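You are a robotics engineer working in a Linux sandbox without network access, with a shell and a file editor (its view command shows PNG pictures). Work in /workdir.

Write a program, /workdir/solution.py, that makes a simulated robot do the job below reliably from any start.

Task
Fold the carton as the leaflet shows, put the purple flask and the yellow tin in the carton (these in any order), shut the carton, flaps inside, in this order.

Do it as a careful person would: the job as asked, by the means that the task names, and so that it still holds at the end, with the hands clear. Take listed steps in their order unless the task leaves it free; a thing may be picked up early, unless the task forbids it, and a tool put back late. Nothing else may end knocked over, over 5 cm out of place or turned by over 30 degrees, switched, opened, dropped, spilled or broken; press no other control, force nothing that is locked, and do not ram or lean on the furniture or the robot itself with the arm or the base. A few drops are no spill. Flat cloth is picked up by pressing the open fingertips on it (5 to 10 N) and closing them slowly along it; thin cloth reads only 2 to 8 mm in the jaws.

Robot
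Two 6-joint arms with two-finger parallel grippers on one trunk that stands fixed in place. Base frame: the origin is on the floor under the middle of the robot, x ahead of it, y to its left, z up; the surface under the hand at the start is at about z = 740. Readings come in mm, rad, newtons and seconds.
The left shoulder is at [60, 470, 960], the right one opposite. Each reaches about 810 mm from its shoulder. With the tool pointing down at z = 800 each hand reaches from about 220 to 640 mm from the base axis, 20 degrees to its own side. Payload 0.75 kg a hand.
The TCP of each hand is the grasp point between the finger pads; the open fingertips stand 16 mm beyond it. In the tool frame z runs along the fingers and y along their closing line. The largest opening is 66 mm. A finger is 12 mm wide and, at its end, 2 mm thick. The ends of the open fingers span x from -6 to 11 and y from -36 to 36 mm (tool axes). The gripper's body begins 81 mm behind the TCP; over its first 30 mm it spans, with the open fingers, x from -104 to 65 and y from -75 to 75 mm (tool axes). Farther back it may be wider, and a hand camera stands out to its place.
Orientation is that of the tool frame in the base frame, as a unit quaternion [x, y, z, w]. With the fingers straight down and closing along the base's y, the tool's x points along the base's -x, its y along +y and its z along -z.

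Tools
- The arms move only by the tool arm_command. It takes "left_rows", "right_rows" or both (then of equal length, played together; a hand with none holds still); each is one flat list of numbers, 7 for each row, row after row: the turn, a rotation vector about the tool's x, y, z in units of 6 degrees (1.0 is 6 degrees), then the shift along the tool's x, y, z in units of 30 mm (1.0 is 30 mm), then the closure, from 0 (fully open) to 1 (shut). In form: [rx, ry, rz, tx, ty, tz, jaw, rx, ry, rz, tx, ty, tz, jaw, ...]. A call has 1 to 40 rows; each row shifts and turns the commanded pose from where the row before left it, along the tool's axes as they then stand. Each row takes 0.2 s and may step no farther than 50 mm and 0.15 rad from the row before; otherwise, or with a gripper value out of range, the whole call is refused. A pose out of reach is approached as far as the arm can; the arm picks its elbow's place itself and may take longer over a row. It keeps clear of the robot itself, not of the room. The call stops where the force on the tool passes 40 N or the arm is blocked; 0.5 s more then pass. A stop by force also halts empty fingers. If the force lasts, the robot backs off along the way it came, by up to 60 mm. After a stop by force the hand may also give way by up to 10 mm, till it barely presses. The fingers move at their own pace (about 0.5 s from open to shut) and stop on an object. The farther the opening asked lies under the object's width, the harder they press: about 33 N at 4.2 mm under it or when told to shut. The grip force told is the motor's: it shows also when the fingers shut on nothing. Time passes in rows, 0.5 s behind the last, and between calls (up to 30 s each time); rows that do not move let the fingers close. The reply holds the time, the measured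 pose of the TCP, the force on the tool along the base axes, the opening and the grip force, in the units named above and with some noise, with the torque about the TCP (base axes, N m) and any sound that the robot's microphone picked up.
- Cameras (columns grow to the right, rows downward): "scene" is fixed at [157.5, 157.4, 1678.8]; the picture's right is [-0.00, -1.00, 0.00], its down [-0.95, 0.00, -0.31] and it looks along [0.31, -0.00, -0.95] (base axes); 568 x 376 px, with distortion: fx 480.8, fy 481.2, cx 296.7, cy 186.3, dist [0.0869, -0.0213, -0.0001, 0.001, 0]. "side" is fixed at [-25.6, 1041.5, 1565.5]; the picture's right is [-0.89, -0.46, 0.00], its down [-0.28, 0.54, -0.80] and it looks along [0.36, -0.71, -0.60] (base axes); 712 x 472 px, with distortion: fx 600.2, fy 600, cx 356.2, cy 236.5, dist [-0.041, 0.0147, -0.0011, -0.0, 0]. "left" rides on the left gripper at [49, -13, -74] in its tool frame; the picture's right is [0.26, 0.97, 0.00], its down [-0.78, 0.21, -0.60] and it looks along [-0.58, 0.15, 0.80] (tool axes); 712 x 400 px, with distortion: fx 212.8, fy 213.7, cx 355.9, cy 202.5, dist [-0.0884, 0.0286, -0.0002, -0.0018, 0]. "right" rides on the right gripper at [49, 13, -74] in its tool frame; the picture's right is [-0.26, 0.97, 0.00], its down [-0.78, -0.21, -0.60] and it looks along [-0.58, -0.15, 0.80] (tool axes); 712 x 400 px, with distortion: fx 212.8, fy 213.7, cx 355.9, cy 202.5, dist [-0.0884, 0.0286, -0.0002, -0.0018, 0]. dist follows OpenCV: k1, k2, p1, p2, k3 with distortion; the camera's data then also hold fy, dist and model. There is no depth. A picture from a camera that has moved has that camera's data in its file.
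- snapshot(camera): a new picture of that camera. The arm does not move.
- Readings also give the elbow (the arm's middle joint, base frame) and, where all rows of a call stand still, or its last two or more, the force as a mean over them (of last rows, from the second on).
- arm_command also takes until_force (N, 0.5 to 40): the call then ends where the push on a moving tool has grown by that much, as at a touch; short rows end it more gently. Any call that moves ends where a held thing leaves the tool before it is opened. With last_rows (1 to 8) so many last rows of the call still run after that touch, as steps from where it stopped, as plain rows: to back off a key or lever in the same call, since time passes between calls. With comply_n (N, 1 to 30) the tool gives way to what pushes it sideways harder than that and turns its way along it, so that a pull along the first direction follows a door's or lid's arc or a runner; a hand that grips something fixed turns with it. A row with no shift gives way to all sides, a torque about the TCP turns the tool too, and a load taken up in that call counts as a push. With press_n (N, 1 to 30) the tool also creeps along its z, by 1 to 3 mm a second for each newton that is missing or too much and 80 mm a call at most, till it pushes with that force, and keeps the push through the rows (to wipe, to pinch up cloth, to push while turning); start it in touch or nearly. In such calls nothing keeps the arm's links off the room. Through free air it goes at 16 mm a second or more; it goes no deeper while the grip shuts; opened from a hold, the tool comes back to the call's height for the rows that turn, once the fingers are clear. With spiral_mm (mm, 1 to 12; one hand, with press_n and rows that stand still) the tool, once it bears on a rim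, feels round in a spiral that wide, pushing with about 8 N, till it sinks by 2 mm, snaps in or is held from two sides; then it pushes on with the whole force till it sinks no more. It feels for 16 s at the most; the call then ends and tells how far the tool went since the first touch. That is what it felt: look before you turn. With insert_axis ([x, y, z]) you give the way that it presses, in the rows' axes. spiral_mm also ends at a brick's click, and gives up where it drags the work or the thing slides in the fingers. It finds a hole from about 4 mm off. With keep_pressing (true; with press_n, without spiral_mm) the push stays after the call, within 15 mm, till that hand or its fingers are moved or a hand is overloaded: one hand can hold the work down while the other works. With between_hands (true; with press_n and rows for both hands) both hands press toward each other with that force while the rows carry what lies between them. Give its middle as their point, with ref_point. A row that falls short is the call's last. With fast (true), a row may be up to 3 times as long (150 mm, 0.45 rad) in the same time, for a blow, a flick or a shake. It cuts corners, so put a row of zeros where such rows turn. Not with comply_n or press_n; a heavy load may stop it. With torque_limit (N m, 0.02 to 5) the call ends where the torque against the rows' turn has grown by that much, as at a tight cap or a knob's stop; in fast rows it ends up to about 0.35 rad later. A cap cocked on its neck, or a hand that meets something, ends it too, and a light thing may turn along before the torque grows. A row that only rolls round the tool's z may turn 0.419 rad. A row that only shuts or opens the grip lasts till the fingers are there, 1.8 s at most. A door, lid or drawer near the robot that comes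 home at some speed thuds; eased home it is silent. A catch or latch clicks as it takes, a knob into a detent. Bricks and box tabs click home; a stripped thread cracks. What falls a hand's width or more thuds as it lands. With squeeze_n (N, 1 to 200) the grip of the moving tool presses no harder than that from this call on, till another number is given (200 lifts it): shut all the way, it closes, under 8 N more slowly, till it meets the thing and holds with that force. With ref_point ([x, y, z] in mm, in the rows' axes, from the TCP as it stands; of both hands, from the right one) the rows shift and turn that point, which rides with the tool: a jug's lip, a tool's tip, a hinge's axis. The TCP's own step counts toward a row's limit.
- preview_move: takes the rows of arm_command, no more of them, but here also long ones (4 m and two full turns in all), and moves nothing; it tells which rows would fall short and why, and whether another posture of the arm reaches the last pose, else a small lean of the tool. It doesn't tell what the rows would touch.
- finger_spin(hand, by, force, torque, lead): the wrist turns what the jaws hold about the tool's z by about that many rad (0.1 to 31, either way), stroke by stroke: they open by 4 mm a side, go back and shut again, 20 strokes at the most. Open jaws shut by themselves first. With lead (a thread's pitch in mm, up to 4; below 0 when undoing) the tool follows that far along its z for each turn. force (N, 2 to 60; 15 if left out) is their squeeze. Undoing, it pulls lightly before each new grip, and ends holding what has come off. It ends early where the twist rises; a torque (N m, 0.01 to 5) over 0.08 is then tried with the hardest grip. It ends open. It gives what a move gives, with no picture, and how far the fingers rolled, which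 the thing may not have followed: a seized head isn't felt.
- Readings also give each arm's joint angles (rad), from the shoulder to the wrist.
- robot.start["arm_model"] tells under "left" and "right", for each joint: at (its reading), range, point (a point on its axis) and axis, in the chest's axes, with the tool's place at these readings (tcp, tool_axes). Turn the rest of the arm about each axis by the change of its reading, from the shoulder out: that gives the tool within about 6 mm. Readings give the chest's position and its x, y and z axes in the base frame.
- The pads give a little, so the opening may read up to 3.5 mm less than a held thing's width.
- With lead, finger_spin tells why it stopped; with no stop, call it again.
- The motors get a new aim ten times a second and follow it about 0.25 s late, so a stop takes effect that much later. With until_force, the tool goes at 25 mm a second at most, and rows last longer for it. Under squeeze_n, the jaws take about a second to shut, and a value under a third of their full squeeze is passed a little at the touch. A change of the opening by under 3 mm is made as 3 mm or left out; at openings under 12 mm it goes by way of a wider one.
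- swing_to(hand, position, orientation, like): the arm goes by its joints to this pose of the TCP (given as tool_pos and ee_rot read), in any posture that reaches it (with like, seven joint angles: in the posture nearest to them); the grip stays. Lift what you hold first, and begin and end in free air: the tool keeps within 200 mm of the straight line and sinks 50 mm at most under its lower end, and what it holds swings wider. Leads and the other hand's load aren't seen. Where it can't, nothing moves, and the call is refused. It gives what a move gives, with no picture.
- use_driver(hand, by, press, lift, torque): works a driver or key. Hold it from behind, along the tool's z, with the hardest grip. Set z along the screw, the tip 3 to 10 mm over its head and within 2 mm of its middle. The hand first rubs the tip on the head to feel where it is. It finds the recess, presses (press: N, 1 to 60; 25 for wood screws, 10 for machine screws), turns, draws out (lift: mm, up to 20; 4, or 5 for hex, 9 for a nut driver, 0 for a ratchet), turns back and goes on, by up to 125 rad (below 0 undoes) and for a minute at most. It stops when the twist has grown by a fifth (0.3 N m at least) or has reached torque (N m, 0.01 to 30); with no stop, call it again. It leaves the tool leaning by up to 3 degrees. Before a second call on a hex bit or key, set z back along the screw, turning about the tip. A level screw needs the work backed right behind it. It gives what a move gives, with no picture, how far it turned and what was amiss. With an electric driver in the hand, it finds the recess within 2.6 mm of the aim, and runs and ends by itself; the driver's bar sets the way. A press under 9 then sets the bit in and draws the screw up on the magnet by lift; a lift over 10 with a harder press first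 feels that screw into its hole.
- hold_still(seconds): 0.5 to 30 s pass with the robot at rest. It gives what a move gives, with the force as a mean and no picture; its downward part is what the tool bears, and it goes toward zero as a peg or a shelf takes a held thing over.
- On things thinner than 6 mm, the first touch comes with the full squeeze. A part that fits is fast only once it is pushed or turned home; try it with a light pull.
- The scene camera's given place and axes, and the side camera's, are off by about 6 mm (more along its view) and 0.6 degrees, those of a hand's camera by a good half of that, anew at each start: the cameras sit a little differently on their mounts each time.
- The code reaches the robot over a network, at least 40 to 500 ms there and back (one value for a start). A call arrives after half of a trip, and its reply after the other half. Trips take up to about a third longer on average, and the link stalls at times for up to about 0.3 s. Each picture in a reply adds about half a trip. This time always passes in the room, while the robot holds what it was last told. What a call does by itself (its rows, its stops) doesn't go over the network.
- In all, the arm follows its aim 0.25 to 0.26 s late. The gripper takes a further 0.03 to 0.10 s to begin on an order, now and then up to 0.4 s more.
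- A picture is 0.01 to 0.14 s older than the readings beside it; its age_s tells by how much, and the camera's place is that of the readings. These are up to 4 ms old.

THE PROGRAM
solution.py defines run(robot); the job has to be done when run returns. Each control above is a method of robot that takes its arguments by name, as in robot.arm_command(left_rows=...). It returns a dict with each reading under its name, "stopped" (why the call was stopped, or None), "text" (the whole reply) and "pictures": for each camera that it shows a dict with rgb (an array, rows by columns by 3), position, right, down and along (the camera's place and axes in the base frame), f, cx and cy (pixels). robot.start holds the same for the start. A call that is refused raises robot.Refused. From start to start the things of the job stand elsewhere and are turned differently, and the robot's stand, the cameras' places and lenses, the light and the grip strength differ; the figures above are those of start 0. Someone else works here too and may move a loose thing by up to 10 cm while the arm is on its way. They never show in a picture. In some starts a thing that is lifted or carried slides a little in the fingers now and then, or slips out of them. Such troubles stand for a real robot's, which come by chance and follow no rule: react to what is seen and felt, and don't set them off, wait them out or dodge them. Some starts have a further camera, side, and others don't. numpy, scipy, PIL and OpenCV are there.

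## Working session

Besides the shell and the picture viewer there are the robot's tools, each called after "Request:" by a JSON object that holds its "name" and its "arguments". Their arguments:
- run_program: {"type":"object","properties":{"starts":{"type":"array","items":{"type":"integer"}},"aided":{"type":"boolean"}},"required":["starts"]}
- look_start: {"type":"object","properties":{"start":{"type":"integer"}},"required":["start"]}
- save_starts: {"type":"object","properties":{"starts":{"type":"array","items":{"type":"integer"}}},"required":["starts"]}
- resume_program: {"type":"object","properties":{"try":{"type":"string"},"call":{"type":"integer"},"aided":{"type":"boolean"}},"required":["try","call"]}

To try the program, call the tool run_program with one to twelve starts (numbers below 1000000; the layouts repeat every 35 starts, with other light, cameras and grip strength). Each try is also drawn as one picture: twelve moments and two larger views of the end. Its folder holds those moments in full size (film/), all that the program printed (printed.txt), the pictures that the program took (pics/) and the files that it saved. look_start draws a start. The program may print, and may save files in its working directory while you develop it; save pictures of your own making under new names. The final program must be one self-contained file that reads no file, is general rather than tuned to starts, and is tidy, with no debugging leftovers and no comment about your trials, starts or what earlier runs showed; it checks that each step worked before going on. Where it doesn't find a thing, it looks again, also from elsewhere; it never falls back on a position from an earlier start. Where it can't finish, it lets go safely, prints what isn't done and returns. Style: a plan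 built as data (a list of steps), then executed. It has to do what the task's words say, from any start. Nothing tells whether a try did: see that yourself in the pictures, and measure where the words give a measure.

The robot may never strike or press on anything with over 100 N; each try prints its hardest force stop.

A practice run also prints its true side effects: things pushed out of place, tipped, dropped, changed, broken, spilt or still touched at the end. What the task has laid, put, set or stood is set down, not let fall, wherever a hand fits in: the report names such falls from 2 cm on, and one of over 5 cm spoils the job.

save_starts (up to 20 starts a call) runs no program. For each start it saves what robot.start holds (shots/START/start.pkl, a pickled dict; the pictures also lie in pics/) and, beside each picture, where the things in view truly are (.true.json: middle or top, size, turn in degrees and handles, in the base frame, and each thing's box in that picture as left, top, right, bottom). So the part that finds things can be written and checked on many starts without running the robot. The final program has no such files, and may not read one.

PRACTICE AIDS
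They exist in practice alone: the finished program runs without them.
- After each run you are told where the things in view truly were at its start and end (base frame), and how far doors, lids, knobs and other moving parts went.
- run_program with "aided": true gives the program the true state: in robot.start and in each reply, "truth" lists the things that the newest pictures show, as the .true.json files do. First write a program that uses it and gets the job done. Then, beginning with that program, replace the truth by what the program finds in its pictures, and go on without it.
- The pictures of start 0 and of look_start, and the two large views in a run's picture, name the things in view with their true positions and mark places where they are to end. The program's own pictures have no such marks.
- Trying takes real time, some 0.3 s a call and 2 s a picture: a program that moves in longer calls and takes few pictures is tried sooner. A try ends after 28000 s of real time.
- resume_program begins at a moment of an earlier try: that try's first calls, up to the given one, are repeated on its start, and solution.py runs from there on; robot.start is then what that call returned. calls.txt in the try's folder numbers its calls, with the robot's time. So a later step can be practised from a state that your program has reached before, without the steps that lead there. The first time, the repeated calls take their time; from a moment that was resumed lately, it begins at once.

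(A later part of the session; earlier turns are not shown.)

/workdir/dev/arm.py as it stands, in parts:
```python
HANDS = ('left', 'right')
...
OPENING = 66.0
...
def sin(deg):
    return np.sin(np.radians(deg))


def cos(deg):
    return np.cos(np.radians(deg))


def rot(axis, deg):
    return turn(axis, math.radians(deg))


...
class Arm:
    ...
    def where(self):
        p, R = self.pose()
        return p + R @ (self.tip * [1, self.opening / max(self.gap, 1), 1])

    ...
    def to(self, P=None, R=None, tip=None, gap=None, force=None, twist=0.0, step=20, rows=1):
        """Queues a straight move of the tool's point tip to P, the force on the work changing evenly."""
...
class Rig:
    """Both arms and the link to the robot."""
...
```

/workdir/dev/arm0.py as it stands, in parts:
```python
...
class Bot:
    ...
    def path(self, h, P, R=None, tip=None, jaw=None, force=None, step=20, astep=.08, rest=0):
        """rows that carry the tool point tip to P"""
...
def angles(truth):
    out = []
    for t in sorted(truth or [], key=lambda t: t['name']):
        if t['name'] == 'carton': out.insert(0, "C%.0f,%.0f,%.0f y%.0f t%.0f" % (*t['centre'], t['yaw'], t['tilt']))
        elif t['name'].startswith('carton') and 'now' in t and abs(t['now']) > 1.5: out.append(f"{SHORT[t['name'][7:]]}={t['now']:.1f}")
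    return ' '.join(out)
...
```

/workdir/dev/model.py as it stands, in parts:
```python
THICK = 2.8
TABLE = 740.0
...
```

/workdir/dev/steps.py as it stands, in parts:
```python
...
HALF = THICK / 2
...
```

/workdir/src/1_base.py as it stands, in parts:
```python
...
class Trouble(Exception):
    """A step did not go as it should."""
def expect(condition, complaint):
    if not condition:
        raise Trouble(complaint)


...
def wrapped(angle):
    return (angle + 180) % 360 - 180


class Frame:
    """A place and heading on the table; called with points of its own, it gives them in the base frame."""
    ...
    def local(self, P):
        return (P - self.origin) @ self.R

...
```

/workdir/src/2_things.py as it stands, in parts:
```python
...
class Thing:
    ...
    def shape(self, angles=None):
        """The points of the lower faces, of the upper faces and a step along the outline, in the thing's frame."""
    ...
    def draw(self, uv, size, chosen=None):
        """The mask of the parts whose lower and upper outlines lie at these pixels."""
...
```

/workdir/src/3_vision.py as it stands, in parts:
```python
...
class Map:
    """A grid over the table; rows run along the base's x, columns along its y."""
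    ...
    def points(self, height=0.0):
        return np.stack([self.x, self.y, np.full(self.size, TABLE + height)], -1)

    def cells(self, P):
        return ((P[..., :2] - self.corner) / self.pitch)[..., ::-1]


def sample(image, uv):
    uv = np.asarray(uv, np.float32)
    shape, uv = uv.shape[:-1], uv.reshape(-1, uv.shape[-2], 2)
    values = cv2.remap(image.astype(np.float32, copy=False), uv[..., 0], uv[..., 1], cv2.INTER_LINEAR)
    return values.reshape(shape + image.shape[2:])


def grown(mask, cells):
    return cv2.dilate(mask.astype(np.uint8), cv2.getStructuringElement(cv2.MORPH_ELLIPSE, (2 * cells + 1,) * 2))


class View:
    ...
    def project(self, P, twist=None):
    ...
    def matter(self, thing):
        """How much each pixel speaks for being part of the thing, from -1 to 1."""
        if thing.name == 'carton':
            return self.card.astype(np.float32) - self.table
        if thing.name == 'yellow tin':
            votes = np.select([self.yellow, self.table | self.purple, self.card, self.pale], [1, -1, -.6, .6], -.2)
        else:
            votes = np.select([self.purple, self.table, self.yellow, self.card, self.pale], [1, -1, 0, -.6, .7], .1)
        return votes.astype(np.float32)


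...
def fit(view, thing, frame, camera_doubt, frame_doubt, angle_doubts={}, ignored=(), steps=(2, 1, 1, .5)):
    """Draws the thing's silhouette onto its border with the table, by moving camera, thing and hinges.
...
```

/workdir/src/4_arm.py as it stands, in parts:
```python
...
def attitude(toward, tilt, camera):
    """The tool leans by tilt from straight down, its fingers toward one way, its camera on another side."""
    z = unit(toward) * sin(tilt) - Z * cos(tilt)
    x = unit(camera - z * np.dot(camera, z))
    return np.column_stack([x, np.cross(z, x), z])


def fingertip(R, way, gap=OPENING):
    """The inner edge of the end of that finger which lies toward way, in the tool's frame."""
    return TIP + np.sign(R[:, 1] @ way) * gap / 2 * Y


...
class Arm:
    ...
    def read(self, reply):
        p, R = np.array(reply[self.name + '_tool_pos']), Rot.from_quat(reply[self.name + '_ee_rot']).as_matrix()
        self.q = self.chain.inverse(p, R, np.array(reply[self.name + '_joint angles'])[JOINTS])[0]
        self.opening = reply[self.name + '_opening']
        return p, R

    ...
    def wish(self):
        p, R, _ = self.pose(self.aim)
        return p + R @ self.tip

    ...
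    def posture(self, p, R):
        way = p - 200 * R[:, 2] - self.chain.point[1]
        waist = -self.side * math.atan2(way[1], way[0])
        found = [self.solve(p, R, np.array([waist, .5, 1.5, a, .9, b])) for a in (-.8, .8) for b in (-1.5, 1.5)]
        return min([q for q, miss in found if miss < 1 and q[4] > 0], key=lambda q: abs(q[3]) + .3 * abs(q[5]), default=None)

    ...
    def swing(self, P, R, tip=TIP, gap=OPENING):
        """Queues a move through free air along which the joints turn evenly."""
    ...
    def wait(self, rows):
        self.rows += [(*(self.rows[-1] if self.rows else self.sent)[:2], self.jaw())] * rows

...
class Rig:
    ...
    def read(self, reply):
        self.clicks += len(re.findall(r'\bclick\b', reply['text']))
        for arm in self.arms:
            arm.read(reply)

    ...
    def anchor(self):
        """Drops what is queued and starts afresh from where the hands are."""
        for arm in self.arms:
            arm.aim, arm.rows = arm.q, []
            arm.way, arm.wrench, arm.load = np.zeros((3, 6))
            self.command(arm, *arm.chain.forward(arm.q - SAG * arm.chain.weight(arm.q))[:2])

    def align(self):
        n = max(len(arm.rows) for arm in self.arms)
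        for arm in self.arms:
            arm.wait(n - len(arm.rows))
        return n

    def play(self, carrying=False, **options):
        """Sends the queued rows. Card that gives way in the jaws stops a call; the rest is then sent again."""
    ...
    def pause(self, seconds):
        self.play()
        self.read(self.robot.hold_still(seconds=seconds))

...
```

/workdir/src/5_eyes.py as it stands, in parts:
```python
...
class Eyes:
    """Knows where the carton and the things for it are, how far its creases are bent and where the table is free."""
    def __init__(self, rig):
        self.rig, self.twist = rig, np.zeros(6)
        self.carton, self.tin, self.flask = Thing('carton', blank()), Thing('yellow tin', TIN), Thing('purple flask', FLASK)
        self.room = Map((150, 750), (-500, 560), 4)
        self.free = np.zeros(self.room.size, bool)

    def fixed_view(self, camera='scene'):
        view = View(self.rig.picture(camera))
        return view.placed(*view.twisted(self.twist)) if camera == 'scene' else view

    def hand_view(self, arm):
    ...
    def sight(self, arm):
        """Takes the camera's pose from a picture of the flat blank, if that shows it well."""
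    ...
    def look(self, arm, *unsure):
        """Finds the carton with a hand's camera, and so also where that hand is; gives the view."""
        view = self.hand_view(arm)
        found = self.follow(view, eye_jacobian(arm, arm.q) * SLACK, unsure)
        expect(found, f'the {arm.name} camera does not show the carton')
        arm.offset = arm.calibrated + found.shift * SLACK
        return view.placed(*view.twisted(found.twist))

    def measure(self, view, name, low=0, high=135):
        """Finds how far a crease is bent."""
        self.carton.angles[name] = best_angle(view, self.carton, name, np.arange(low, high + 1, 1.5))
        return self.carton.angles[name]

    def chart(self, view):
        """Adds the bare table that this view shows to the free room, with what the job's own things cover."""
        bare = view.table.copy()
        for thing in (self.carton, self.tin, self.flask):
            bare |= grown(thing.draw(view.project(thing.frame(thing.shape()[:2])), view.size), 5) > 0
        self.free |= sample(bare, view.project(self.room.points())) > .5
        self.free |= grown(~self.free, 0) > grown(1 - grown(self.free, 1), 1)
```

```bash
cd /workdir; cat > src/6_hands.py <<'E'


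# ---------------------------------------------------------------- what the hands can do

class Crease(namedtuple('Crease', 'name point out width stiff curl', defaults=(4.5, 0))):
    """A point of a crease and the panel beyond it; stiff is the push at its edge per 100 degrees, curl a strip between."""

    def axes(self, angle):
        return self.out * cos(angle) + Z * sin(angle), Z * cos(angle) - self.out * sin(angle)

    def outside(self, angle, reach):
        """The point of the panel's outer face that far from the crease."""
        along, across = self.axes(angle)
        return self.point + Z * HALF + self.curl * self.axes(angle / 2)[0] + along * reach - across * HALF


class Hands:
    """Moves that the job's steps are made of."""

    def __init__(self, robot):
        self.rig = Rig(robot)
        self.eyes = Eyes(self.rig)
        self.left, self.right = self.rig.arms
        self.angles = self.eyes.carton.angles

    @property
    def frame(self):
        return self.eyes.carton.frame

    def other(self, arm):
        return self.right if arm is self.left else self.left

    def nearer(self, P):
        return self.left if P[1] > 0 else self.right

    def rise(self, arm, height):
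        if arm.wrench.any():
            arm.to(force=[0, 0, 0])
        P = arm.wish()
        if P[2] < TABLE + height - 5:
            arm.to(np.r_[P[:2], TABLE + height], step=15)

    def park(self, *arms):
        """Takes the hands, one after the other, up and out to their own sides."""
        for arm in arms:
            P = np.array([330, arm.side * 470, TABLE + 230])
            if np.linalg.norm(arm.wish() - P) > 30:
                self.rig.align()
                self.rise(arm, 120)
                arm.swing(P, attitude(X, 0, -X))
        self.rig.align()

    def views(self):
        """Views of the whole work place, for as long as they are asked for: the fixed cameras', then the hands'."""
        self.park(*self.rig.arms)
        for camera in self.rig.robot.start['pictures']:
            if camera not in HANDS:
                yield self.eyes.fixed_view(camera)
        for x in (330, 440):
            for arm in self.rig.arms:
                arm.swing(np.array([x, arm.side * 90, TABLE + 230]), attitude(X, 18, -X))
                arm.wait(2)
                view = self.eyes.hand_view(arm)
                self.park(arm)
                yield view

    def find(self, *things):
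        for view in self.views():
            things = [thing for thing in things if not self.eyes.spot(view, thing)]
            if not things:
                return view
        raise Trouble(f'the {things[0].name} is not to be seen')

    def hover(self, spot, camera=None):
        """Brings the nearer hand's camera over a spot of the carton, the other hand being parked."""
        arm = self.nearer(self.frame(*spot, 0))
        camera = arm.side * Y if camera is None else camera
        self.rig.align()
        self.rise(arm, 120)
        arm.swing(self.frame(*spot, 135), self.frame.R @ attitude(-camera, 10, camera))
        arm.wait(2)
        return arm

    def inspect(self, spot, names, camera=None, high=135):
        """Looks how far these creases are bent; the hands must be off the carton."""
        self.park(self.other(self.nearer(self.frame(*spot, 0))))
        arm = self.hover(spot, camera)
        view = self.eyes.look(arm, *names)
        self.park(arm)
        return [self.eyes.measure(view, name, high=high) for name in names]

    def hold(self, arm, spot, tilt=38, gap=OPENING, press=20):
        """Presses both fingertips on the carton, coming from the arm's own side."""
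        arm.swing(self.frame(*spot, 110), self.frame.R @ attitude(-arm.side * Y, tilt, arm.side * Y), [8, 0, 16], gap)
        arm.to(self.frame(*spot, 50))
        arm.wait(2)
        self.eyes.look(arm)
        arm.to(self.frame(*spot, 15), self.frame.R @ attitude(-arm.side * Y, tilt, arm.side * Y))
        arm.to(self.frame(*spot, THICK), step=4)
        arm.to(force=-press * Z)
        self.rig.align()

    def prise(self, arm, c, camera, peak):
        """Lifts a flat panel a little: one finger pins the card, the other squeezes the edge and the hand rolls."""
        f, out = self.frame, self.frame.R @ c.out
        edge = f(c.outside(0, c.width))

        def hand(roll, gap, way):
            R = f.R @ attitude(c.out, roll, camera)
            return R, fingertip(R, way, gap), gap

        arm.to(edge + 5 * out + 8 * Z, *hand(-5, OPENING, out))
        arm.to(edge + 5 * out, step=4)
        arm.to(force=-4 * Z)
        arm.to(edge, force=-4 * Z - 4 * out, step=2)
        arm.to(force=-18 * Z - 4 * out)
        for k in range(1, 8):
            arm.to(edge, *hand(-5 + .8 * k, OPENING - 3.2 * k, out))
            arm.wait(2)
            self.rig.play(squeeze_n=11)
            gripped = arm.opening > arm.gap + 1.2
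            if gripped:
                break
        if gripped:
            pin, lead = c.outside(0, c.width - arm.opening) + Z * THICK, .8 * k - 2.8
            arm.clench = arm.opening - 10
            for angle in range(0, peak + 1, 6):
                v = c.outside(angle, c.width) - pin
                roll = math.degrees(math.atan2(v[2], v @ c.out)) + .4 * (angle == 0) + lead
                arm.to(f(pin), *hand(roll, np.linalg.norm(v), -out), force=-20 * Z - 8 * out, rows=2)
            arm.wait(10)
            self.rig.play()
            gripped = arm.opening > arm.clench + 1.5
        arm.clench = OPENING
        arm.to(gap=OPENING, force=-6 * Z, rows=3)
        arm.to(edge + 5 * out + (4 + c.width * sin(peak)) * Z, force=[0, 0, 0], tip=hand(0, OPENING, out)[1])
        arm.to(edge + 6 * out + 25 * Z, *hand(-5, OPENING, out))
        arm.wait(2)
        self.rig.play(squeeze_n=200)
        return gripped

    def lift_edge(self, arm, c, camera, peak=30):
        """Comes to a panel's edge and sees to it that a fingertip fits under it."""
        R = self.frame.R @ attitude(c.out, -5, camera)
        arm.swing(self.frame(c.outside(0, c.width + 6) + 100 * Z), R, fingertip(R, self.frame.R @ c.out))
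        arm.to(self.frame(c.outside(0, c.width + 6) + 25 * Z))
        arm.wait(2)
        self.eyes.look(arm)
        for _ in range(3):
            if self.angles[c.name] > 8:
                return
            if self.prise(arm, c, camera, peak):
                self.angles[c.name] = .63 * (peak - 12)
            self.eyes.look(arm)
        expect(self.angles[c.name] > 8, f'the edge of the {c.name} does not come up')

    def sweep(self, arm, c, hand, first, last):
        """Carries a raised panel from one angle to another with a fingertip that comes from under its edge."""
        f, most = self.frame, c.width / 2 - 6
        for angle in np.linspace(first, last, int(abs(last - first) / 7) + 2):
            along, across = c.axes(angle)
            depth = np.interp(angle, [45, 80], [min(c.outside(first, c.width)[2], most), most])
            P = c.outside(angle, c.width) - depth * (Z + c.out * .17 if angle < 80 else along)
            force = c.stiff * angle / 100 * across - np.interp(angle, [10, 40, 75], [5, 4, 0]) * along
            arm.to(f(P), *hand(angle), force=f.R @ force * (last > first), step=6)

    def overbend(self, arm, c, hand, peak):
        """Bends a raised panel so far past its place, and so long, that it springs back to that place."""
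        f, holder, first = self.frame, self.other(arm), min(self.angles[c.name], 60)
        holder.to(force=-20 * Z + 3 * f.R @ c.out)
        arm.to(f(c.outside(0, c.width + 6) + 8 * Z), *hand(first))
        arm.to(f(c.outside(0, c.width + 4) + Z), step=3)
        self.sweep(arm, c, hand, first, peak)
        self.rig.pause(5)
        self.sweep(arm, c, hand, peak, .55 * peak)
        arm.to(arm.wish() + f.R @ c.out * 6)
        self.rise(arm, 70)
        holder.to(force=-20 * Z)
        self.angles[c.name] = .63 * (peak - 12)
        self.rig.play()

    def open_hand(self, c, camera):
        """For sweep: the outer of the open fingers pushes, the other one stands over the carton."""
        def hand(angle):
            R = self.frame.R @ rot(np.cross(camera, Z), np.interp(angle, [15, 70], [0, 15])) @ attitude(-c.out, 6, camera)
            return R, fingertip(R, self.frame.R @ c.out), OPENING
        return hand

    def shut_hand(self, arm, c, camera):
        """For sweep: the shut fingers push from outside. The hand is first turned that way."""
        def hand(angle):
            R = self.frame.R @ attitude(-c.out, np.interp(angle, [30, 100], [30, 40]), camera)
            return R, fingertip(R, -self.frame.R @ c.out, 6), 3
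        arm.to(self.frame(c.outside(0, c.width + 12) + 45 * Z))
        arm.swing(self.frame(c.outside(0, c.width + 12) + 40 * Z), *hand(0))
        return hand

    def turn_ear(self, arm, s, peak):
        """Bends the ear at this arm's end of a side wall (s: 1 for the far one) with a fingertip on its outside."""
        t = arm.side

        def pose(angle, wide=0):
            R = self.frame.R @ rot(Y, 6 * (s < 0)) @ attitude(-t * Y, 18, -t * Y)
            pivot = np.array([s * np.interp(angle, [90, 130], [86, 82]), t * 71, 22])
            along, across = t * Y * cos(angle) - s * X * sin(angle), -t * Y * sin(angle) - s * X * cos(angle)
            P = pivot + along * (34 - .105 * angle) - across * 7.4 + s * X * (2.5 + wide)
            gap = np.interp(angle, [112, 140], [94, 82.4]) - s * P[0] if angle > 90 else 20 + angle / 9
            return self.frame(P), R, fingertip(R, -s * self.frame.R[:, 0], gap), gap

        P, *hand = pose(0, 12)
        arm.swing(P + 70 * Z, *hand)
        arm.to(P + 35 * Z)
        arm.wait(2)
        self.eyes.look(arm)
        arm.to(*pose(0, 12), step=12)
        for angle in np.linspace(0, peak, 16):
            arm.to(*pose(angle))
        self.rig.pause(5)
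        for angle in (140, 125, 112, 112, 95, 85):
            arm.to(*pose(angle))
        self.rise(arm, 80)
E
cat > src/7_job.py <<'E'


# ---------------------------------------------------------------- the job

# Where the carton may lie for some steps: how near to the robot, the areas that must be free (X from and to, Y from and
# to), and where wrists pass (the arm's side, 0 for the nearer one; X; Y; how far from its shoulder it may be there).
Station = namedtuple('Station', 'nearest areas wrists')
LID_AREAS = [(-70, 85, 0, 283), (-70, 110, 119, 245)]
FOR_FAR_SIDE = Station(295, LID_AREAS + [(-70, 122, -160, 120), (120, 150, -45, 45)], [(0, 109, 25, 555)])
FOR_EARS = Station(358, LID_AREAS + [(-70, 122, -160, 120), (-135, -70, -40, 40)],
                   [(0, 6, 25, 555), (1, 98, 172, 572), (-1, 98, -172, 572), (1, 0, 138, 555), (-1, 0, -138, 555)])
FOR_FRONT = Station(278, LID_AREAS + [(-70, 85, -175, 0), (-45, 45, -215, -175)], [(-1, 0, 2, 565), (1, 0, 66, 555)])
FOR_LID = Station(350, LID_AREAS + [(-70, 85, -80, 0), (-120, 135, 175, 215), (-45, 45, 283, 400)],
                  [(1, 96, 195, 555), (1, 30, 88, 570), (-1, 0, -4, 555)])

SIDES = {'far': 1, 'near': -1}
BACK = Crease('back', 74 * Y, Y, 38)
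GRIP = np.array([2.5, 0, 8])
WIDTH = {'yellow tin': 53, 'purple flask': 42}
BERTH = {'yellow tin': (-27, 27), 'purple flask': (30, 0)}

# Poses for calibration, by the left arm: the fingertips' place from the blank's middle, the lean, the camera's side.
POSES = [((0, 60, 140), X, 15, -X), ((-30, 90, 80), -Y, 35, -X), ((40, 40, 70), Y, 20, -X), ((60, 0, 90), X - Y, 30, Y - X),
         ((10, -40, 70), -Y, 38, Y), ((50, 70, 80), X, 20, Y), ((-30, 20, 110), -X, 10, Y), ((-10, 110, 90), X, 0, -X),
         ((-30, 60, 90), X, 0, -Y), ((50, 10, 70), X, 25, -Y), ((0, 100, 70), -Y, 18, -Y)]


def on_lid(back, slope, reach, inward=0.0):
    """A point by the lid, that far from its crease, when the back wall and the lid make these angles with the table."""
    along, across = BACK.axes(slope)
    return BACK.point + Z * HALF + BACK.width * BACK.axes(back)[0] + reach * along + inward * across


def on_flap(back, slope, flap, reach, inward=0.0):
    along, across = BACK.axes(slope + flap)
    return on_lid(back, slope, 138) + reach * along + inward * across


class Job(Hands):
    """The steps. Each takes the work as it finds it, and raises Trouble unless it sees that it has done its part."""

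    def __init__(self, robot):
        super().__init__(robot)
        self.lead = dict.fromkeys(self.angles, 0.0)

    def survey(self):
        self.rig.anchor()
        self.find(self.eyes.carton, self.eyes.tin, self.eyes.flask)

    def calibrate(self):
        """Learns from pictures of the blank where the hands and the cameras really are."""
        eyes, sightings = self.eyes, []

        def from_above():
            view = eyes.fixed_view()
            return view, fit(view, eyes.carton, self.frame, np.zeros((6, 6)), np.array([20, 20, 3]), steps=(1, 1, .5, .5))

        before = from_above()[1].frame
        for arm in self.rig.arms:
            mirror = np.array([1, arm.side, 1])
            for place, toward, tilt, camera in POSES:
                R, P = attitude(toward * mirror, tilt, camera * mirror), self.frame(0, 50, 0) + place * mirror
                P[0] = np.clip(P[0], 290, 440)
                while arm.stretch(P, R) > 560:
                    P += [-2, arm.side * 4, 0]
                arm.swing(P, R)
                arm.wait(2)
                sightings.append(eyes.sight(arm))
            self.park(arm)
            expect(sum(1 for s in sightings if s and s.arm is arm) > 4, f'the {arm.name} camera sees too little of the blank')
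        view, after = from_above()
        expect(max(before.off(after.frame)) < 2, 'the blank has been moved')
        eyes.carton.frame = calibrate(self.rig.arms, [s for s in sightings if s], self.frame)
        eyes.twist = eyes.twist + fit(view, eyes.carton, self.frame, np.diag([8] * 3 + [.012] * 3), np.zeros(3)).twist

    def site(self, station, now):
        """The best place for the carton at a station, or the present one if that will do."""
        room = self.eyes.room
        cost = np.maximum(station.nearest - room.x, 0.0)
        for side, dx, dy, reach in station.wrists:
            own = side or np.where(room.y > 0, 1, -1)
            x, y = self.left.chain.point[1, :2]
            cost += np.maximum(np.hypot(room.x + dx - x, room.y + (dy if side else own * dy) - own * y) - reach, 0)
        own = Map((-152, 156), (-400, 404), room.pitch)
        stencil = own.cover(station.areas, Frame(0, 0)).astype(np.float32) * room.pitch ** 2 / 200
        cost += cv2.filter2D(1.0 - self.eyes.free, -1, stencil, borderType=cv2.BORDER_REPLICATE)
        ease = cv2.GaussianBlur(cost, (0, 0), 2.5) + .01 * room.x + .004 * np.hypot(room.x - now.x, room.y - now.y)
        best = np.unravel_index(ease.argmin(), room.size)
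        if abs(now.yaw) < 3 and sample(cost, room.cells(now.origin[None]))[0] < cost[best] + 4:
            return now
        return Frame(float(room.x[best]), float(room.y[best]))

    def work_zone(self, stations):
        """The room that the carton and the fingers will take up at these stations and between them."""
        room, carton, frame = self.eyes.room, self.eyes.carton, self.frame
        zone = np.zeros(room.size, bool)
        for station in stations:
            target = self.site(station, frame)
            zone |= room.cover(station.areas, target)
            for share in np.linspace(0, 1, 8):
                zone |= carton.draw(room.cells(frame.toward(target, share)(carton.shape()[:2])), room.size) > 0
            frame = target
        return zone

    def make_room(self, *stations):
        """Sets the tin and the flask aside where they are in the way."""
        eyes = self.eyes
        for _ in range(4):
            eyes.chart(self.find(eyes.carton, eyes.tin, eyes.flask))
            zone = self.work_zone(stations)
            clear = eyes.room.clearance(zone)
            gaps = {item: sample(clear, eyes.room.cells(item.frame(item.shape()[0]))).min() for item in (eyes.tin, eyes.flask)}
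            item = min(gaps, key=gaps.get)
            if gaps[item] > 6:
                return
            self.set_aside(item, zone)
        raise Trouble(f'the {item.name} stays in the way')

    def set_aside(self, item, zone):
        """Carries a thing to the nearest free spot from which the same hand can later take it to the carton."""
        room, other = self.eyes.room, self.eyes.flask if item is self.eyes.tin else self.eyes.tin
        taken = other.draw(room.cells(other.frame(other.shape()[:2])), room.size)
        clear = np.minimum(room.clearance(zone | ~self.eyes.free), room.clearance(taken > 0) - 20)
        if item is self.eyes.flask:
            clear = cv2.erode(clear, np.ones((1, 70 // room.pitch)))
        spots = {}
        for arm in self.rig.arms:
            stretch = arm.stretch(room.points(), attitude(-arm.side * Y, 24, arm.side * Y))
            cost = np.maximum(WIDTH[item.name] / 2 + 18 - clear, 0) + np.maximum(stretch - 560, 0) + np.maximum(300 - room.x, 0)
            cost += .02 * np.hypot(room.x - item.frame.x, room.y - item.frame.y)
            spots[arm] = room.points(13).reshape(-1, 3)[cost.argmin()], 3 * cost.min()
        arm, tilt = self.pick_up(item, spots, 48)
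        passed = np.linspace(item.frame.origin, spots[arm][0]) - other.frame.origin
        height = 10 if np.linalg.norm(passed, axis=1).min() > 120 else 34
        self.carry(arm, tilt, item, [arm.wish() + height * Z, spots[arm][0] + height * Z, spots[arm][0]])

    def grasps(self, item, targets, steepest):
        """The ways (arm, heading, tilt) to take a thing and to set it down at that arm's target, the easiest first."""
        other, found = self.eyes.flask if item is self.eyes.tin else self.eyes.tin, []
        P, rim = item.frame(0, 0, 13), other.frame(other.shape()[1])
        skews = [(turn, 0) for turn in range(0, 360, 15)] if item is self.eyes.tin else [
            (end + skew, abs(skew)) for end in (0, 180) for skew in (0, -11, 11, -22, 22)]
        for arm, (target, cost) in targets.items():
            for turn, skew in skews:
                way = rot(Z, item.frame.yaw + turn) @ Y
                for tilt in range(12, steepest + 1, 6):
                    R, there = attitude(way, tilt, -way), attitude(-arm.side * Y, tilt, arm.side * Y)
                    low = [P + 40 * R[:, 1], P - 40 * R[:, 1]] + [P - 105 * way] * (tilt > 30)
                    crowded = min(np.linalg.norm((rim - point)[:, :2], axis=1).min() for point in low) < 18
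                    if max(arm.stretch(P, R), arm.stretch(target, there)) < 572:
                        found.append((cost + tilt + 1.5 * skew + 60 * crowded + 8 * arm.side * way[1], arm, way, tilt, R))
        return ((arm, way, tilt) for _, arm, way, tilt, R in sorted(found, key=lambda grasp: grasp[0])
                if arm.posture(P - R @ GRIP, R) is not None)

    def pick_up(self, item, targets, steepest):
        """Takes hold of a thing after a look from close by; gives the arm and the hand's tilt."""
        arm, way, tilt = next(self.grasps(item, targets, steepest), (None,) * 3)
        expect(arm, f'the {item.name} is out of reach')
        R, planned = attitude(way, tilt, -way), item.frame
        arm.swing(planned(0, 0, 130) - 50 * way, R, GRIP)
        arm.to(planned(0, 0, 13) - 75 * R[:, 2])
        arm.wait(2)
        expect(self.eyes.spot(self.eyes.hand_view(arm), item, planned, 110), f'the {item.name} has gone')
        shift, turn = planned.off(item.frame)
        expect(shift < 20 and (item is self.eyes.tin or turn < 15), f'the {item.name} has been moved')
        R = R if item is self.eyes.tin else rot(Z, item.frame.yaw - planned.yaw) @ R
        arm.to(item.frame(0, 0, 13) - 40 * R[:, 2], R)
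        arm.to(item.frame(0, 0, 13), step=8)
        arm.wait(1)
        arm.to(gap=WIDTH[item.name], rows=4)
        arm.clench = 0
        arm.wait(3)
        self.rig.play()
        expect(abs(arm.opening - WIDTH[item.name] + 1) < 5, f'the {item.name} is not in the fingers')
        return arm, tilt

    def carry(self, arm, tilt, item, path):
        """Takes the held thing along a path, turning it along the carton on the second leg, and sets it down."""
        start = arm.wish()
        try:
            arm.to(path[0], step=8)
            arm.to(path[1], attitude(-arm.side * Y, tilt, arm.side * Y))
            for P in path[2:-1]:
                arm.to(P)
            arm.to(path[-1] + 6 * Z, step=10)
            arm.to(path[-1], force=-2 * Z, step=3)
            self.rig.play(carrying=True)
            expect(arm.opening > WIDTH[item.name] - 6, f'the {item.name} has slipped out')
        except Trouble:
            self.rig.anchor()
            if arm.opening > WIDTH[item.name] - 6:
                self.rise(arm, 13 + 46)
                arm.to(start + 46 * Z)
                arm.to(start, step=8)
                self.rig.play(carrying=True)
            raise
        arm.clench = OPENING
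        arm.to(gap=WIDTH[item.name] + 9, rows=3)
        arm.wait(2)
        self.rise(arm, 70)
        self.park(arm)

    def slide(self, station):
        """Slides the carton to a station under two fingertips."""
        target, spot = self.site(station, self.frame), (0, 30 if self.angles['far side'] else 55)
        for _ in range(5):
            f = self.frame
            if self.site(station, f) is f:
                return
            goal = f.toward(target, min(1, 40 / (f.off(target)[1] + 1)))
            arm = self.nearer(f(*spot, 0) + goal(*spot, 0))
            self.park(self.other(arm))
            self.hold(arm, spot, tilt=30, press=12)
            f = self.frame
            way, turn = goal(*spot, 0) - f(*spot, 0), wrapped(goal.yaw - f.yaw)
            arm.to(force=-12 * Z + 4 * way / max(np.linalg.norm(way), 5), twist=.3 * np.clip(turn / 3, -1, 1))
            arm.to(goal(*spot, THICK), rot(Z, turn) @ arm.pose(arm.aim)[1], step=6, rows=abs(turn) / 2)
            arm.wait(2)
            self.rise(arm, 110)
            arm.wait(2)
            self.eyes.carton.frame = goal
            self.eyes.look(arm)
        raise Trouble('the carton does not slide to its place')

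    def judge(self, spot, names, least, most, camera=None):
        """Checks that these creases rest between two angles; the next try goes farther or less far if not."""
        for name, angle in zip(names, self.inspect(spot, names, camera)):
            if angle > 45 and not least <= angle <= most:
                self.lead[name] = np.clip(self.lead[name] + (least + most) / 2 - angle, -12, 12)
        for name in names:
            expect(least <= self.angles[name] <= most, f'the {name} rests at {self.angles[name]:.0f} degrees')

    def fold_side(self, where):
        s, arm = SIDES[where], self.nearer(self.frame.origin)
        c, camera = Crease(where + ' side', np.array([81.5 * s, 25 * arm.side, 0]), s * X, 38), -arm.side * Y
        self.park(arm)
        self.hold(self.other(arm), (-20 * s, -25 * arm.side))
        self.lift_edge(arm, c, camera)
        self.overbend(arm, c, self.open_hand(c, camera), 143 + self.lead[c.name])
        self.park(arm)
        self.judge((0, 0), [c.name], 77, 100)

    def fold_ears(self, end):
        arm, names = self.left if end == 'back' else self.right, [f'{where} {end} ear' for where in SIDES]
        self.park(arm)
        self.hold(self.other(arm), (0, -5 * arm.side), gap=54)
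        for name, s in zip(names, SIDES.values()):
            if self.angles[name] < 75:
                self.turn_ear(arm, s, 153 + self.lead[name])
                self.angles[name] = 87
        self.park(arm)
        self.judge((0, 71 * arm.side), names, 75, 102)

    def curl_front(self):
        """Bends the inner wall and the strip that will be the front wall's top."""
        arm, c = self.right, Crease('inner', -112 * Y, -Y, 35, 2.8, 7)
        self.park(self.left)
        self.lift_edge(arm, c, -X, 48)
        hand = self.shut_hand(arm, c, -X)
        self.hold(self.left, (0, -78), tilt=42, gap=30)
        self.eyes.look(arm, 'top')
        self.angles['inner'] = 15
        self.overbend(arm, c, hand, 135)
        self.angles.update(top=63, inner=15)
        self.park(arm, self.left)
        self.inspect((0, -110), ['top', 'inner'], -X)
        expect(self.angles['top'] + self.angles['inner'] > 55, 'the inner wall has not come up')

    def close_front(self):
        """Raises the front wall with one finger while the other rolls the inner wall over the ears."""
        arm, wall = self.right, Crease('front', -74 * Y, -Y, 38)

        def hand(tilt, gap):
            R = self.frame.R @ attitude(Y, tilt, -X)
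            return R, fingertip(R, -self.frame.R[:, 1], gap), gap

        self.hold(self.left, (0, 40), gap=26)
        arm.swing(self.frame(0, -175, 110), *hand(40, OPENING))
        arm.to(self.frame(0, -165, 45))
        arm.wait(2)
        self.eyes.look(arm)
        f, self.rig.clicks = self.frame, 0
        arm.to(f(0, -130, 10), *hand(40, OPENING))
        arm.to(f(0, -120, 1), step=4)
        arm.to(f(0, -107, 1), force=f.R @ [0, 2, 0], step=4)
        for angle in range(20, 93, 8):
            depth = np.interp(angle, [20, 46], [12, 0])
            P = wall.outside(angle, np.interp(angle, [20, 46], [38, 26])) + depth * np.array([0, sin(44), -cos(44)])
            arm.to(f(P), *hand(np.interp(angle, [40, 92], [40, 58]), OPENING), force=f.R @ wall.axes(angle)[1] * angle / 15, step=5)
        arm.to(f(0, -75.4, 28), *hand(58, 44), rows=3)
        self.rig.play(squeeze_n=14)
        for height, tilt, gap, push, down in ((28, 44, 37, 5, 2), (28, 26, 31, 3, 7), (27, 10, 29, 3, 9), (22, 0, 29, 3, 9),
                                              (14, -3, 29, 4, 7), (6, -3, 29, 4, 3), (6, -3, 20, 3, 1), (6, -3, 14, 3, 1),
                                              (6, -3, 10, 3, 1)):
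            arm.to(f(0, -75.4 + min(tilt, 0) * .5, height), *hand(tilt, gap), force=f.R @ [0, push, -down], rows=4)
            self.rig.play(squeeze_n=200)
        arm.clench = 0
        arm.wait(6)
        self.rig.play()
        arm.clench = OPENING
        for gap in (14, 20, 50):
            arm.to(gap=gap, force=[0, 0, 0], rows=3)
            self.rig.play()
        arm.to(f(0, -95, 14))
        arm.to(f(0, -100, 70))
        self.angles.update(front=88, top=80, inner=95)
        self.park(arm, self.left)
        self.judge((0, -60), ['front'], 78, 100, -X)

    def lock_front(self):
        """Presses on the front wall's top till the tabs have clicked into their slots."""
        arm = self.right
        arm.swing(self.frame(0, -69, 100), self.frame.R @ attitude(Y, 10, -Y), TIP, 60)
        arm.wait(2)
        self.eyes.look(arm)
        arm.to(self.frame(0, -69, 48))
        arm.to(self.frame(0, -69, 42), step=3)
        for force in (5, 10, 15):
            if self.rig.clicks < 2:
                arm.to(force=-force * Z)
                arm.wait(3)
                self.rig.play()
        self.park(arm)
        expect(self.rig.clicks >= 2, 'the tabs have not clicked home')
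        self.angles.update(front=89, top=85, inner=94)

    def fold_wings(self):
        arm, names = self.left, [where + ' wing' for where in SIDES]
        self.park(arm)
        self.hold(self.right, (0, 140), tilt=42, gap=30)
        for name, s in zip(names, SIDES.values()):
            if self.angles[name] < 89:
                c = Crease(name, np.array([77 * s, 195, 0]), s * X, 29.5)
                self.lift_edge(arm, c, -Y)
                self.overbend(arm, c, self.open_hand(c, -Y), 156 + self.lead[name])
                self.angles[name] = 98
                arm.to(self.frame(100 * s, 270, 80))
        self.park(arm)
        self.judge((0, 190), names, 89, 125)

    def fold_flap(self):
        arm, c = self.left, Crease('flap', 250 * Y, Y, 30, 5)
        self.hold(self.right, (0, 140), tilt=42, gap=30)
        self.lift_edge(arm, c, -X)
        self.overbend(arm, c, self.shut_hand(arm, c, -X), 88 + self.lead['flap'])
        self.park(arm)
        self.judge((0, 230), ['flap'], 38, 66, -X)

    def loosen_back(self):
        """Pulls the lid up by its flap, so that it stays off the table for a finger to get under it."""
        arm, flap = self.left, self.angles['flap']

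        def pose(back, slope, reach=25):
            return self.frame(on_flap(back, slope, flap, reach)), self.frame.R @ attitude(-Y, 90 - flap - slope, -X)

        self.hold(self.right, (0, 0), gap=50)
        slope = self.angles['back'] + self.angles['lid']
        arm.swing(*pose(slope, slope, 110), [2.5, 0, 0], 26)
        arm.to(*pose(slope, slope, 65))
        arm.wait(2)
        self.eyes.look(arm)
        arm.to(*pose(slope, slope), step=10)
        arm.to(gap=0)
        arm.wait(4)
        self.rig.play()
        for slope in np.arange(slope + 4, 61, 4):
            arm.to(*pose(.8 * slope, slope), force=self.frame.R @ BACK.axes(slope)[0] * np.interp(slope, [0, 20], [2, 5]), step=10)
        self.rig.pause(3)
        for slope in range(56, 27, -4):
            arm.to(*pose(.95 * slope, slope), force=[0, 0, 0], step=10)
        arm.wait(2)
        self.rig.play()
        arm.to(gap=36)
        arm.wait(3)
        self.rig.play()
        arm.to(*pose(.95 * slope, slope, 75))
        self.angles['back'] = 19
        self.park(arm)
        self.judge((0, 120), ['back'], 12, 35, -X)

    def stowed(self, item):
        x, y, _ = abs(self.frame.local(item.frame(item.shape()[0]))).max(0)
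        return x < 73 and y < 63

    def stow(self, name):
        """Carries a thing over the far wall and sets it on the carton's floor."""
        item = self.eyes.tin if name == 'yellow tin' else self.eyes.flask
        self.eyes.chart(self.find(self.eyes.carton, item))
        if not self.stowed(item):
            targets = {arm: (self.frame(*BERTH[name], 13 + THICK), 0) for arm in self.rig.arms}
            if not any(self.grasps(item, targets, 24)):
                self.set_aside(item, self.work_zone([FOR_LID]))
                self.find(item)
            self.eyes.look(self.hover((0, 0)))
            self.park(*self.rig.arms)
            arm, tilt = self.pick_up(item, targets, 24)
            x, y = BERTH[name]
            self.carry(arm, tilt, item, [arm.wish() + 36 * Z, self.frame(145, 0, 13 + 46), self.frame(x, y, 13 + 46),
                                         self.frame(x, y, 13 + THICK)])
        arm = self.hover((0, 0))
        seen = self.eyes.spot(self.eyes.look(arm), item, self.frame, 70)
        self.park(arm)
        expect(seen and self.stowed(item), f'the {name} does not lie on the floor of the carton')

    def raise_lid(self):
        """The right hand holds the near wall while the left one pushes the lid over, nearly down."""
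        left, right = self.rig.arms

        def pinch(back):
            R = self.frame.R @ attitude(Y, 42, -Y)
            return self.frame(-81.5, -22, 20) - back * R[:, 2], R

        right.swing(*pinch(130), TIP, 24)
        right.to(*pinch(55))
        right.wait(2)
        self.eyes.look(right)
        right.to(*pinch(0), step=8)
        right.wait(2)
        self.rig.play()
        right.to(gap=0)
        right.wait(4)
        right.to(force=-6 * Z)
        left.swing(self.frame(0, 320, 140), self.frame.R @ attitude(-Y, 46, -X), TIP, 0)
        left.to(self.frame(0, 305, 70))
        left.wait(2)
        self.eyes.look(left)
        f = self.frame
        left.to(f(0, 285, 20))
        self.rig.play()
        for slope in range(14, 147, 6):
            lag = max(67 - slope, 0)
            left.to(f(on_lid(min(.85 * slope, 90), slope, 138 - 18 * cos(lag), -HALF - 2 - 18 * sin(lag))), step=14)
        self.rig.pause(4)
        right.to(force=[0, 0, 0])
        right.wait(1)
        self.rig.play()
        right.to(gap=24)
        right.wait(3)
        self.rig.play()
        right.to(*pinch(70), step=12)
        right.to(f(-60, -160, 70))
        self.rig.align()
        for slope in (152, 158, 162):
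            left.to(f(on_lid(90, slope, 110, -HALF - 2)), force=-2 * Z, step=5)
        self.angles.update(back=90, lid=72)

    def tuck_flap(self):
        """The right hand bends the flap in and presses the lid down, the left one backing the carton."""
        left, right = self.rig.arms

        def hand(tilt, way):
            R = self.frame.R @ attitude(Y, tilt, -X)
            return R, fingertip(R, way * self.frame.R[:, 1], 24), 24

        right.swing(self.frame(0, -140, 95), *hand(42, -1))
        right.wait(2)
        self.eyes.look(right, 'back')
        f, P = self.frame, on_flap(90, 162, self.angles['flap'], 19, -HALF)
        right.to(f(P + [0, -10, 20]), *hand(42, -1))
        right.to(f(P), step=4)
        right.wait(2)
        self.rig.align()
        left.to(force=[0, 0, 0])
        for y, z in ((0, 110), (95, 75), (88, 32)):
            left.to(f(0, y, z))
        left.to(f(0, 75.4, 32), step=3)
        left.wait(2)
        self.rig.play()
        for flap in (58, 66, 74, 82, 90, 98, 102):
            push = (flap - 52) * .07
            right.to(f(on_flap(90, 162, flap, 19, -HALF)), force=f.R @ [0, push, -1], step=4)
            left.to(force=f.R @ [0, -push, 0])
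            self.rig.align()
        self.rig.play()
        for slope in (164, 166, 168, 170):
            right.to(f(on_flap(90, slope, 102, 19, -HALF)), step=3)
        self.rig.play()
        for slope, tilt in ((172, 30), (174, 20), (176, 10), (178, 5), (180, 0)):
            right.to(f(on_lid(90, slope, 124, -HALF)), *hand(tilt, 1), force=[0, 0, -2 - (slope - 172) * .7], step=3)
            left.to(force=[0, 0, 0])
            self.rig.align()
        self.rig.pause(3)
        left.to(f(0, 100, 40))
        self.angles.update(back=88, lid=92, flap=88)
        self.park(left, right)

    def shut(self):
        self.raise_lid()
        self.tuck_flap()
        self.rig.pause(4)
        self.judge((0, -20), ['lid'], 86, 100)

    def let_go(self):
        """Frees both hands, wherever they are, and takes them away."""
        self.rig.anchor()
        for arm in self.rig.arms:
            arm.clench = OPENING
            arm.to(gap=min(arm.opening + 10, OPENING), rows=4)
        self.rig.play(squeeze_n=200)
        self.rig.align()
        for arm in self.rig.arms:
            self.rise(arm, 120)
        self.park(*self.rig.arms)
        self.rig.play()
E
cat > src/8_plan.py <<'E'


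# ---------------------------------------------------------------- the plan

Step = namedtuple('Step', 'name action arguments', defaults=((),))

PLAN = [
    Step('find the blank, the tin and the flask', Job.survey),
    Step('calibrate the hands and cameras', Job.calibrate),
    Step('make room for folding', Job.make_room, (FOR_FAR_SIDE, FOR_EARS, FOR_FRONT, FOR_LID)),
    Step('slide the blank to where its far side is in reach', Job.slide, (FOR_FAR_SIDE,)),
    Step('fold up the far side', Job.fold_side, ('far',)),
    Step('slide the carton to where its near side is in reach', Job.slide, (FOR_EARS,)),
    Step('fold up the near side', Job.fold_side, ('near',)),
    Step('turn in the back ears', Job.fold_ears, ('back',)),
    Step('turn in the front ears', Job.fold_ears, ('front',)),
    Step('slide the carton to where its front is in reach', Job.slide, (FOR_FRONT,)),
    Step('bend the inner wall', Job.curl_front),
    Step('raise the front wall and roll it over the ears', Job.close_front),
    Step('lock the tabs', Job.lock_front),
    Step('make room for the lid', Job.make_room, (FOR_LID,)),
    Step('slide the carton to where its lid is in reach', Job.slide, (FOR_LID,)),
    Step("fold the lid's wings", Job.fold_wings),
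    Step("fold the lid's flap", Job.fold_flap),
    Step('loosen the back crease', Job.loosen_back),
    Step('put the yellow tin in the carton', Job.stow, ('yellow tin',)),
    Step('put the purple flask in the carton', Job.stow, ('purple flask',)),
    Step('shut the carton, flaps inside', Job.shut),
]
TRIES = 4


def attempt(job, step):
    """Does a step; after trouble it frees the hands, looks for the carton anew and tries again."""
    for tried in range(TRIES):
        try:
            if tried:
                job.let_go()
                job.find(job.eyes.carton)
            step.action(job, *step.arguments)
            job.rig.play()
            return True
        except (Trouble, job.rig.robot.Refused) as trouble:
            print(f'Trouble with "{step.name}": {trouble}')
    return False


def run(robot):
    job = Job(robot)
    for done, step in enumerate(PLAN):
        if not attempt(job, step):
            attempt(job, Step('let go', Job.let_go))
            print('Not done:', '; '.join(step.name for step in PLAN[done:]))
            return
    print('The carton is folded, filled and shut.')
E
python3 - <<'E'
s=open('/workdir/src/3_vision.py').read()
s=s.replace('''        return ((P[..., :2] - self.corner) / self.pitch)[..., ::-1]
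''','''        return ((P[..., :2] - self.corner) / self.pitch)[..., ::-1]

    def cover(self, areas, frame):
        """The cells within any of these rectangles of a frame."""
        x, y, _ = np.moveaxis(frame.local(self.points()), 2, 0)
        return np.any([(x0 <= x) & (x <= x1) & (y0 <= y) & (y <= y1) for x0, x1, y0, y1 in areas], 0)

    def clearance(self, taken):
        """How far each cell is from the taken ones; below zero within them."""
        outside, inside = (cv2.distanceTransform(mask.astype(np.uint8), cv2.DIST_L2, 5) for mask in (~taken, taken))
        return (outside - inside) * self.pitch
''')
open('/workdir/src/3_vision.py','w').write(s)
s=open('/workdir/src/5_eyes.py').read()
s=s.replace('''        self.free |= sample(bare, view.project(self.room.points())) > .5
        self.free |= grown(~self.free, 0) > grown(1 - grown(self.free, 1), 1)
''','''        seen = sample(bare, view.project(self.room.points())) > .5
        self.free |= grown(1 - grown(seen, 1), 1) == 0
''')
open('/workdir/src/5_eyes.py','w').write(s)
s=open('/workdir/src/6_hands.py').read()
s=s.replace('''        for camera in self.rig.robot.start['pictures']:
            if camera not in HANDS:
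''','''        for camera in ('scene', 'side'):
            if camera in self.rig.robot.start['pictures']:
''')
open('/workdir/src/6_hands.py','w').write(s)
E
```

```text
(no output)
```

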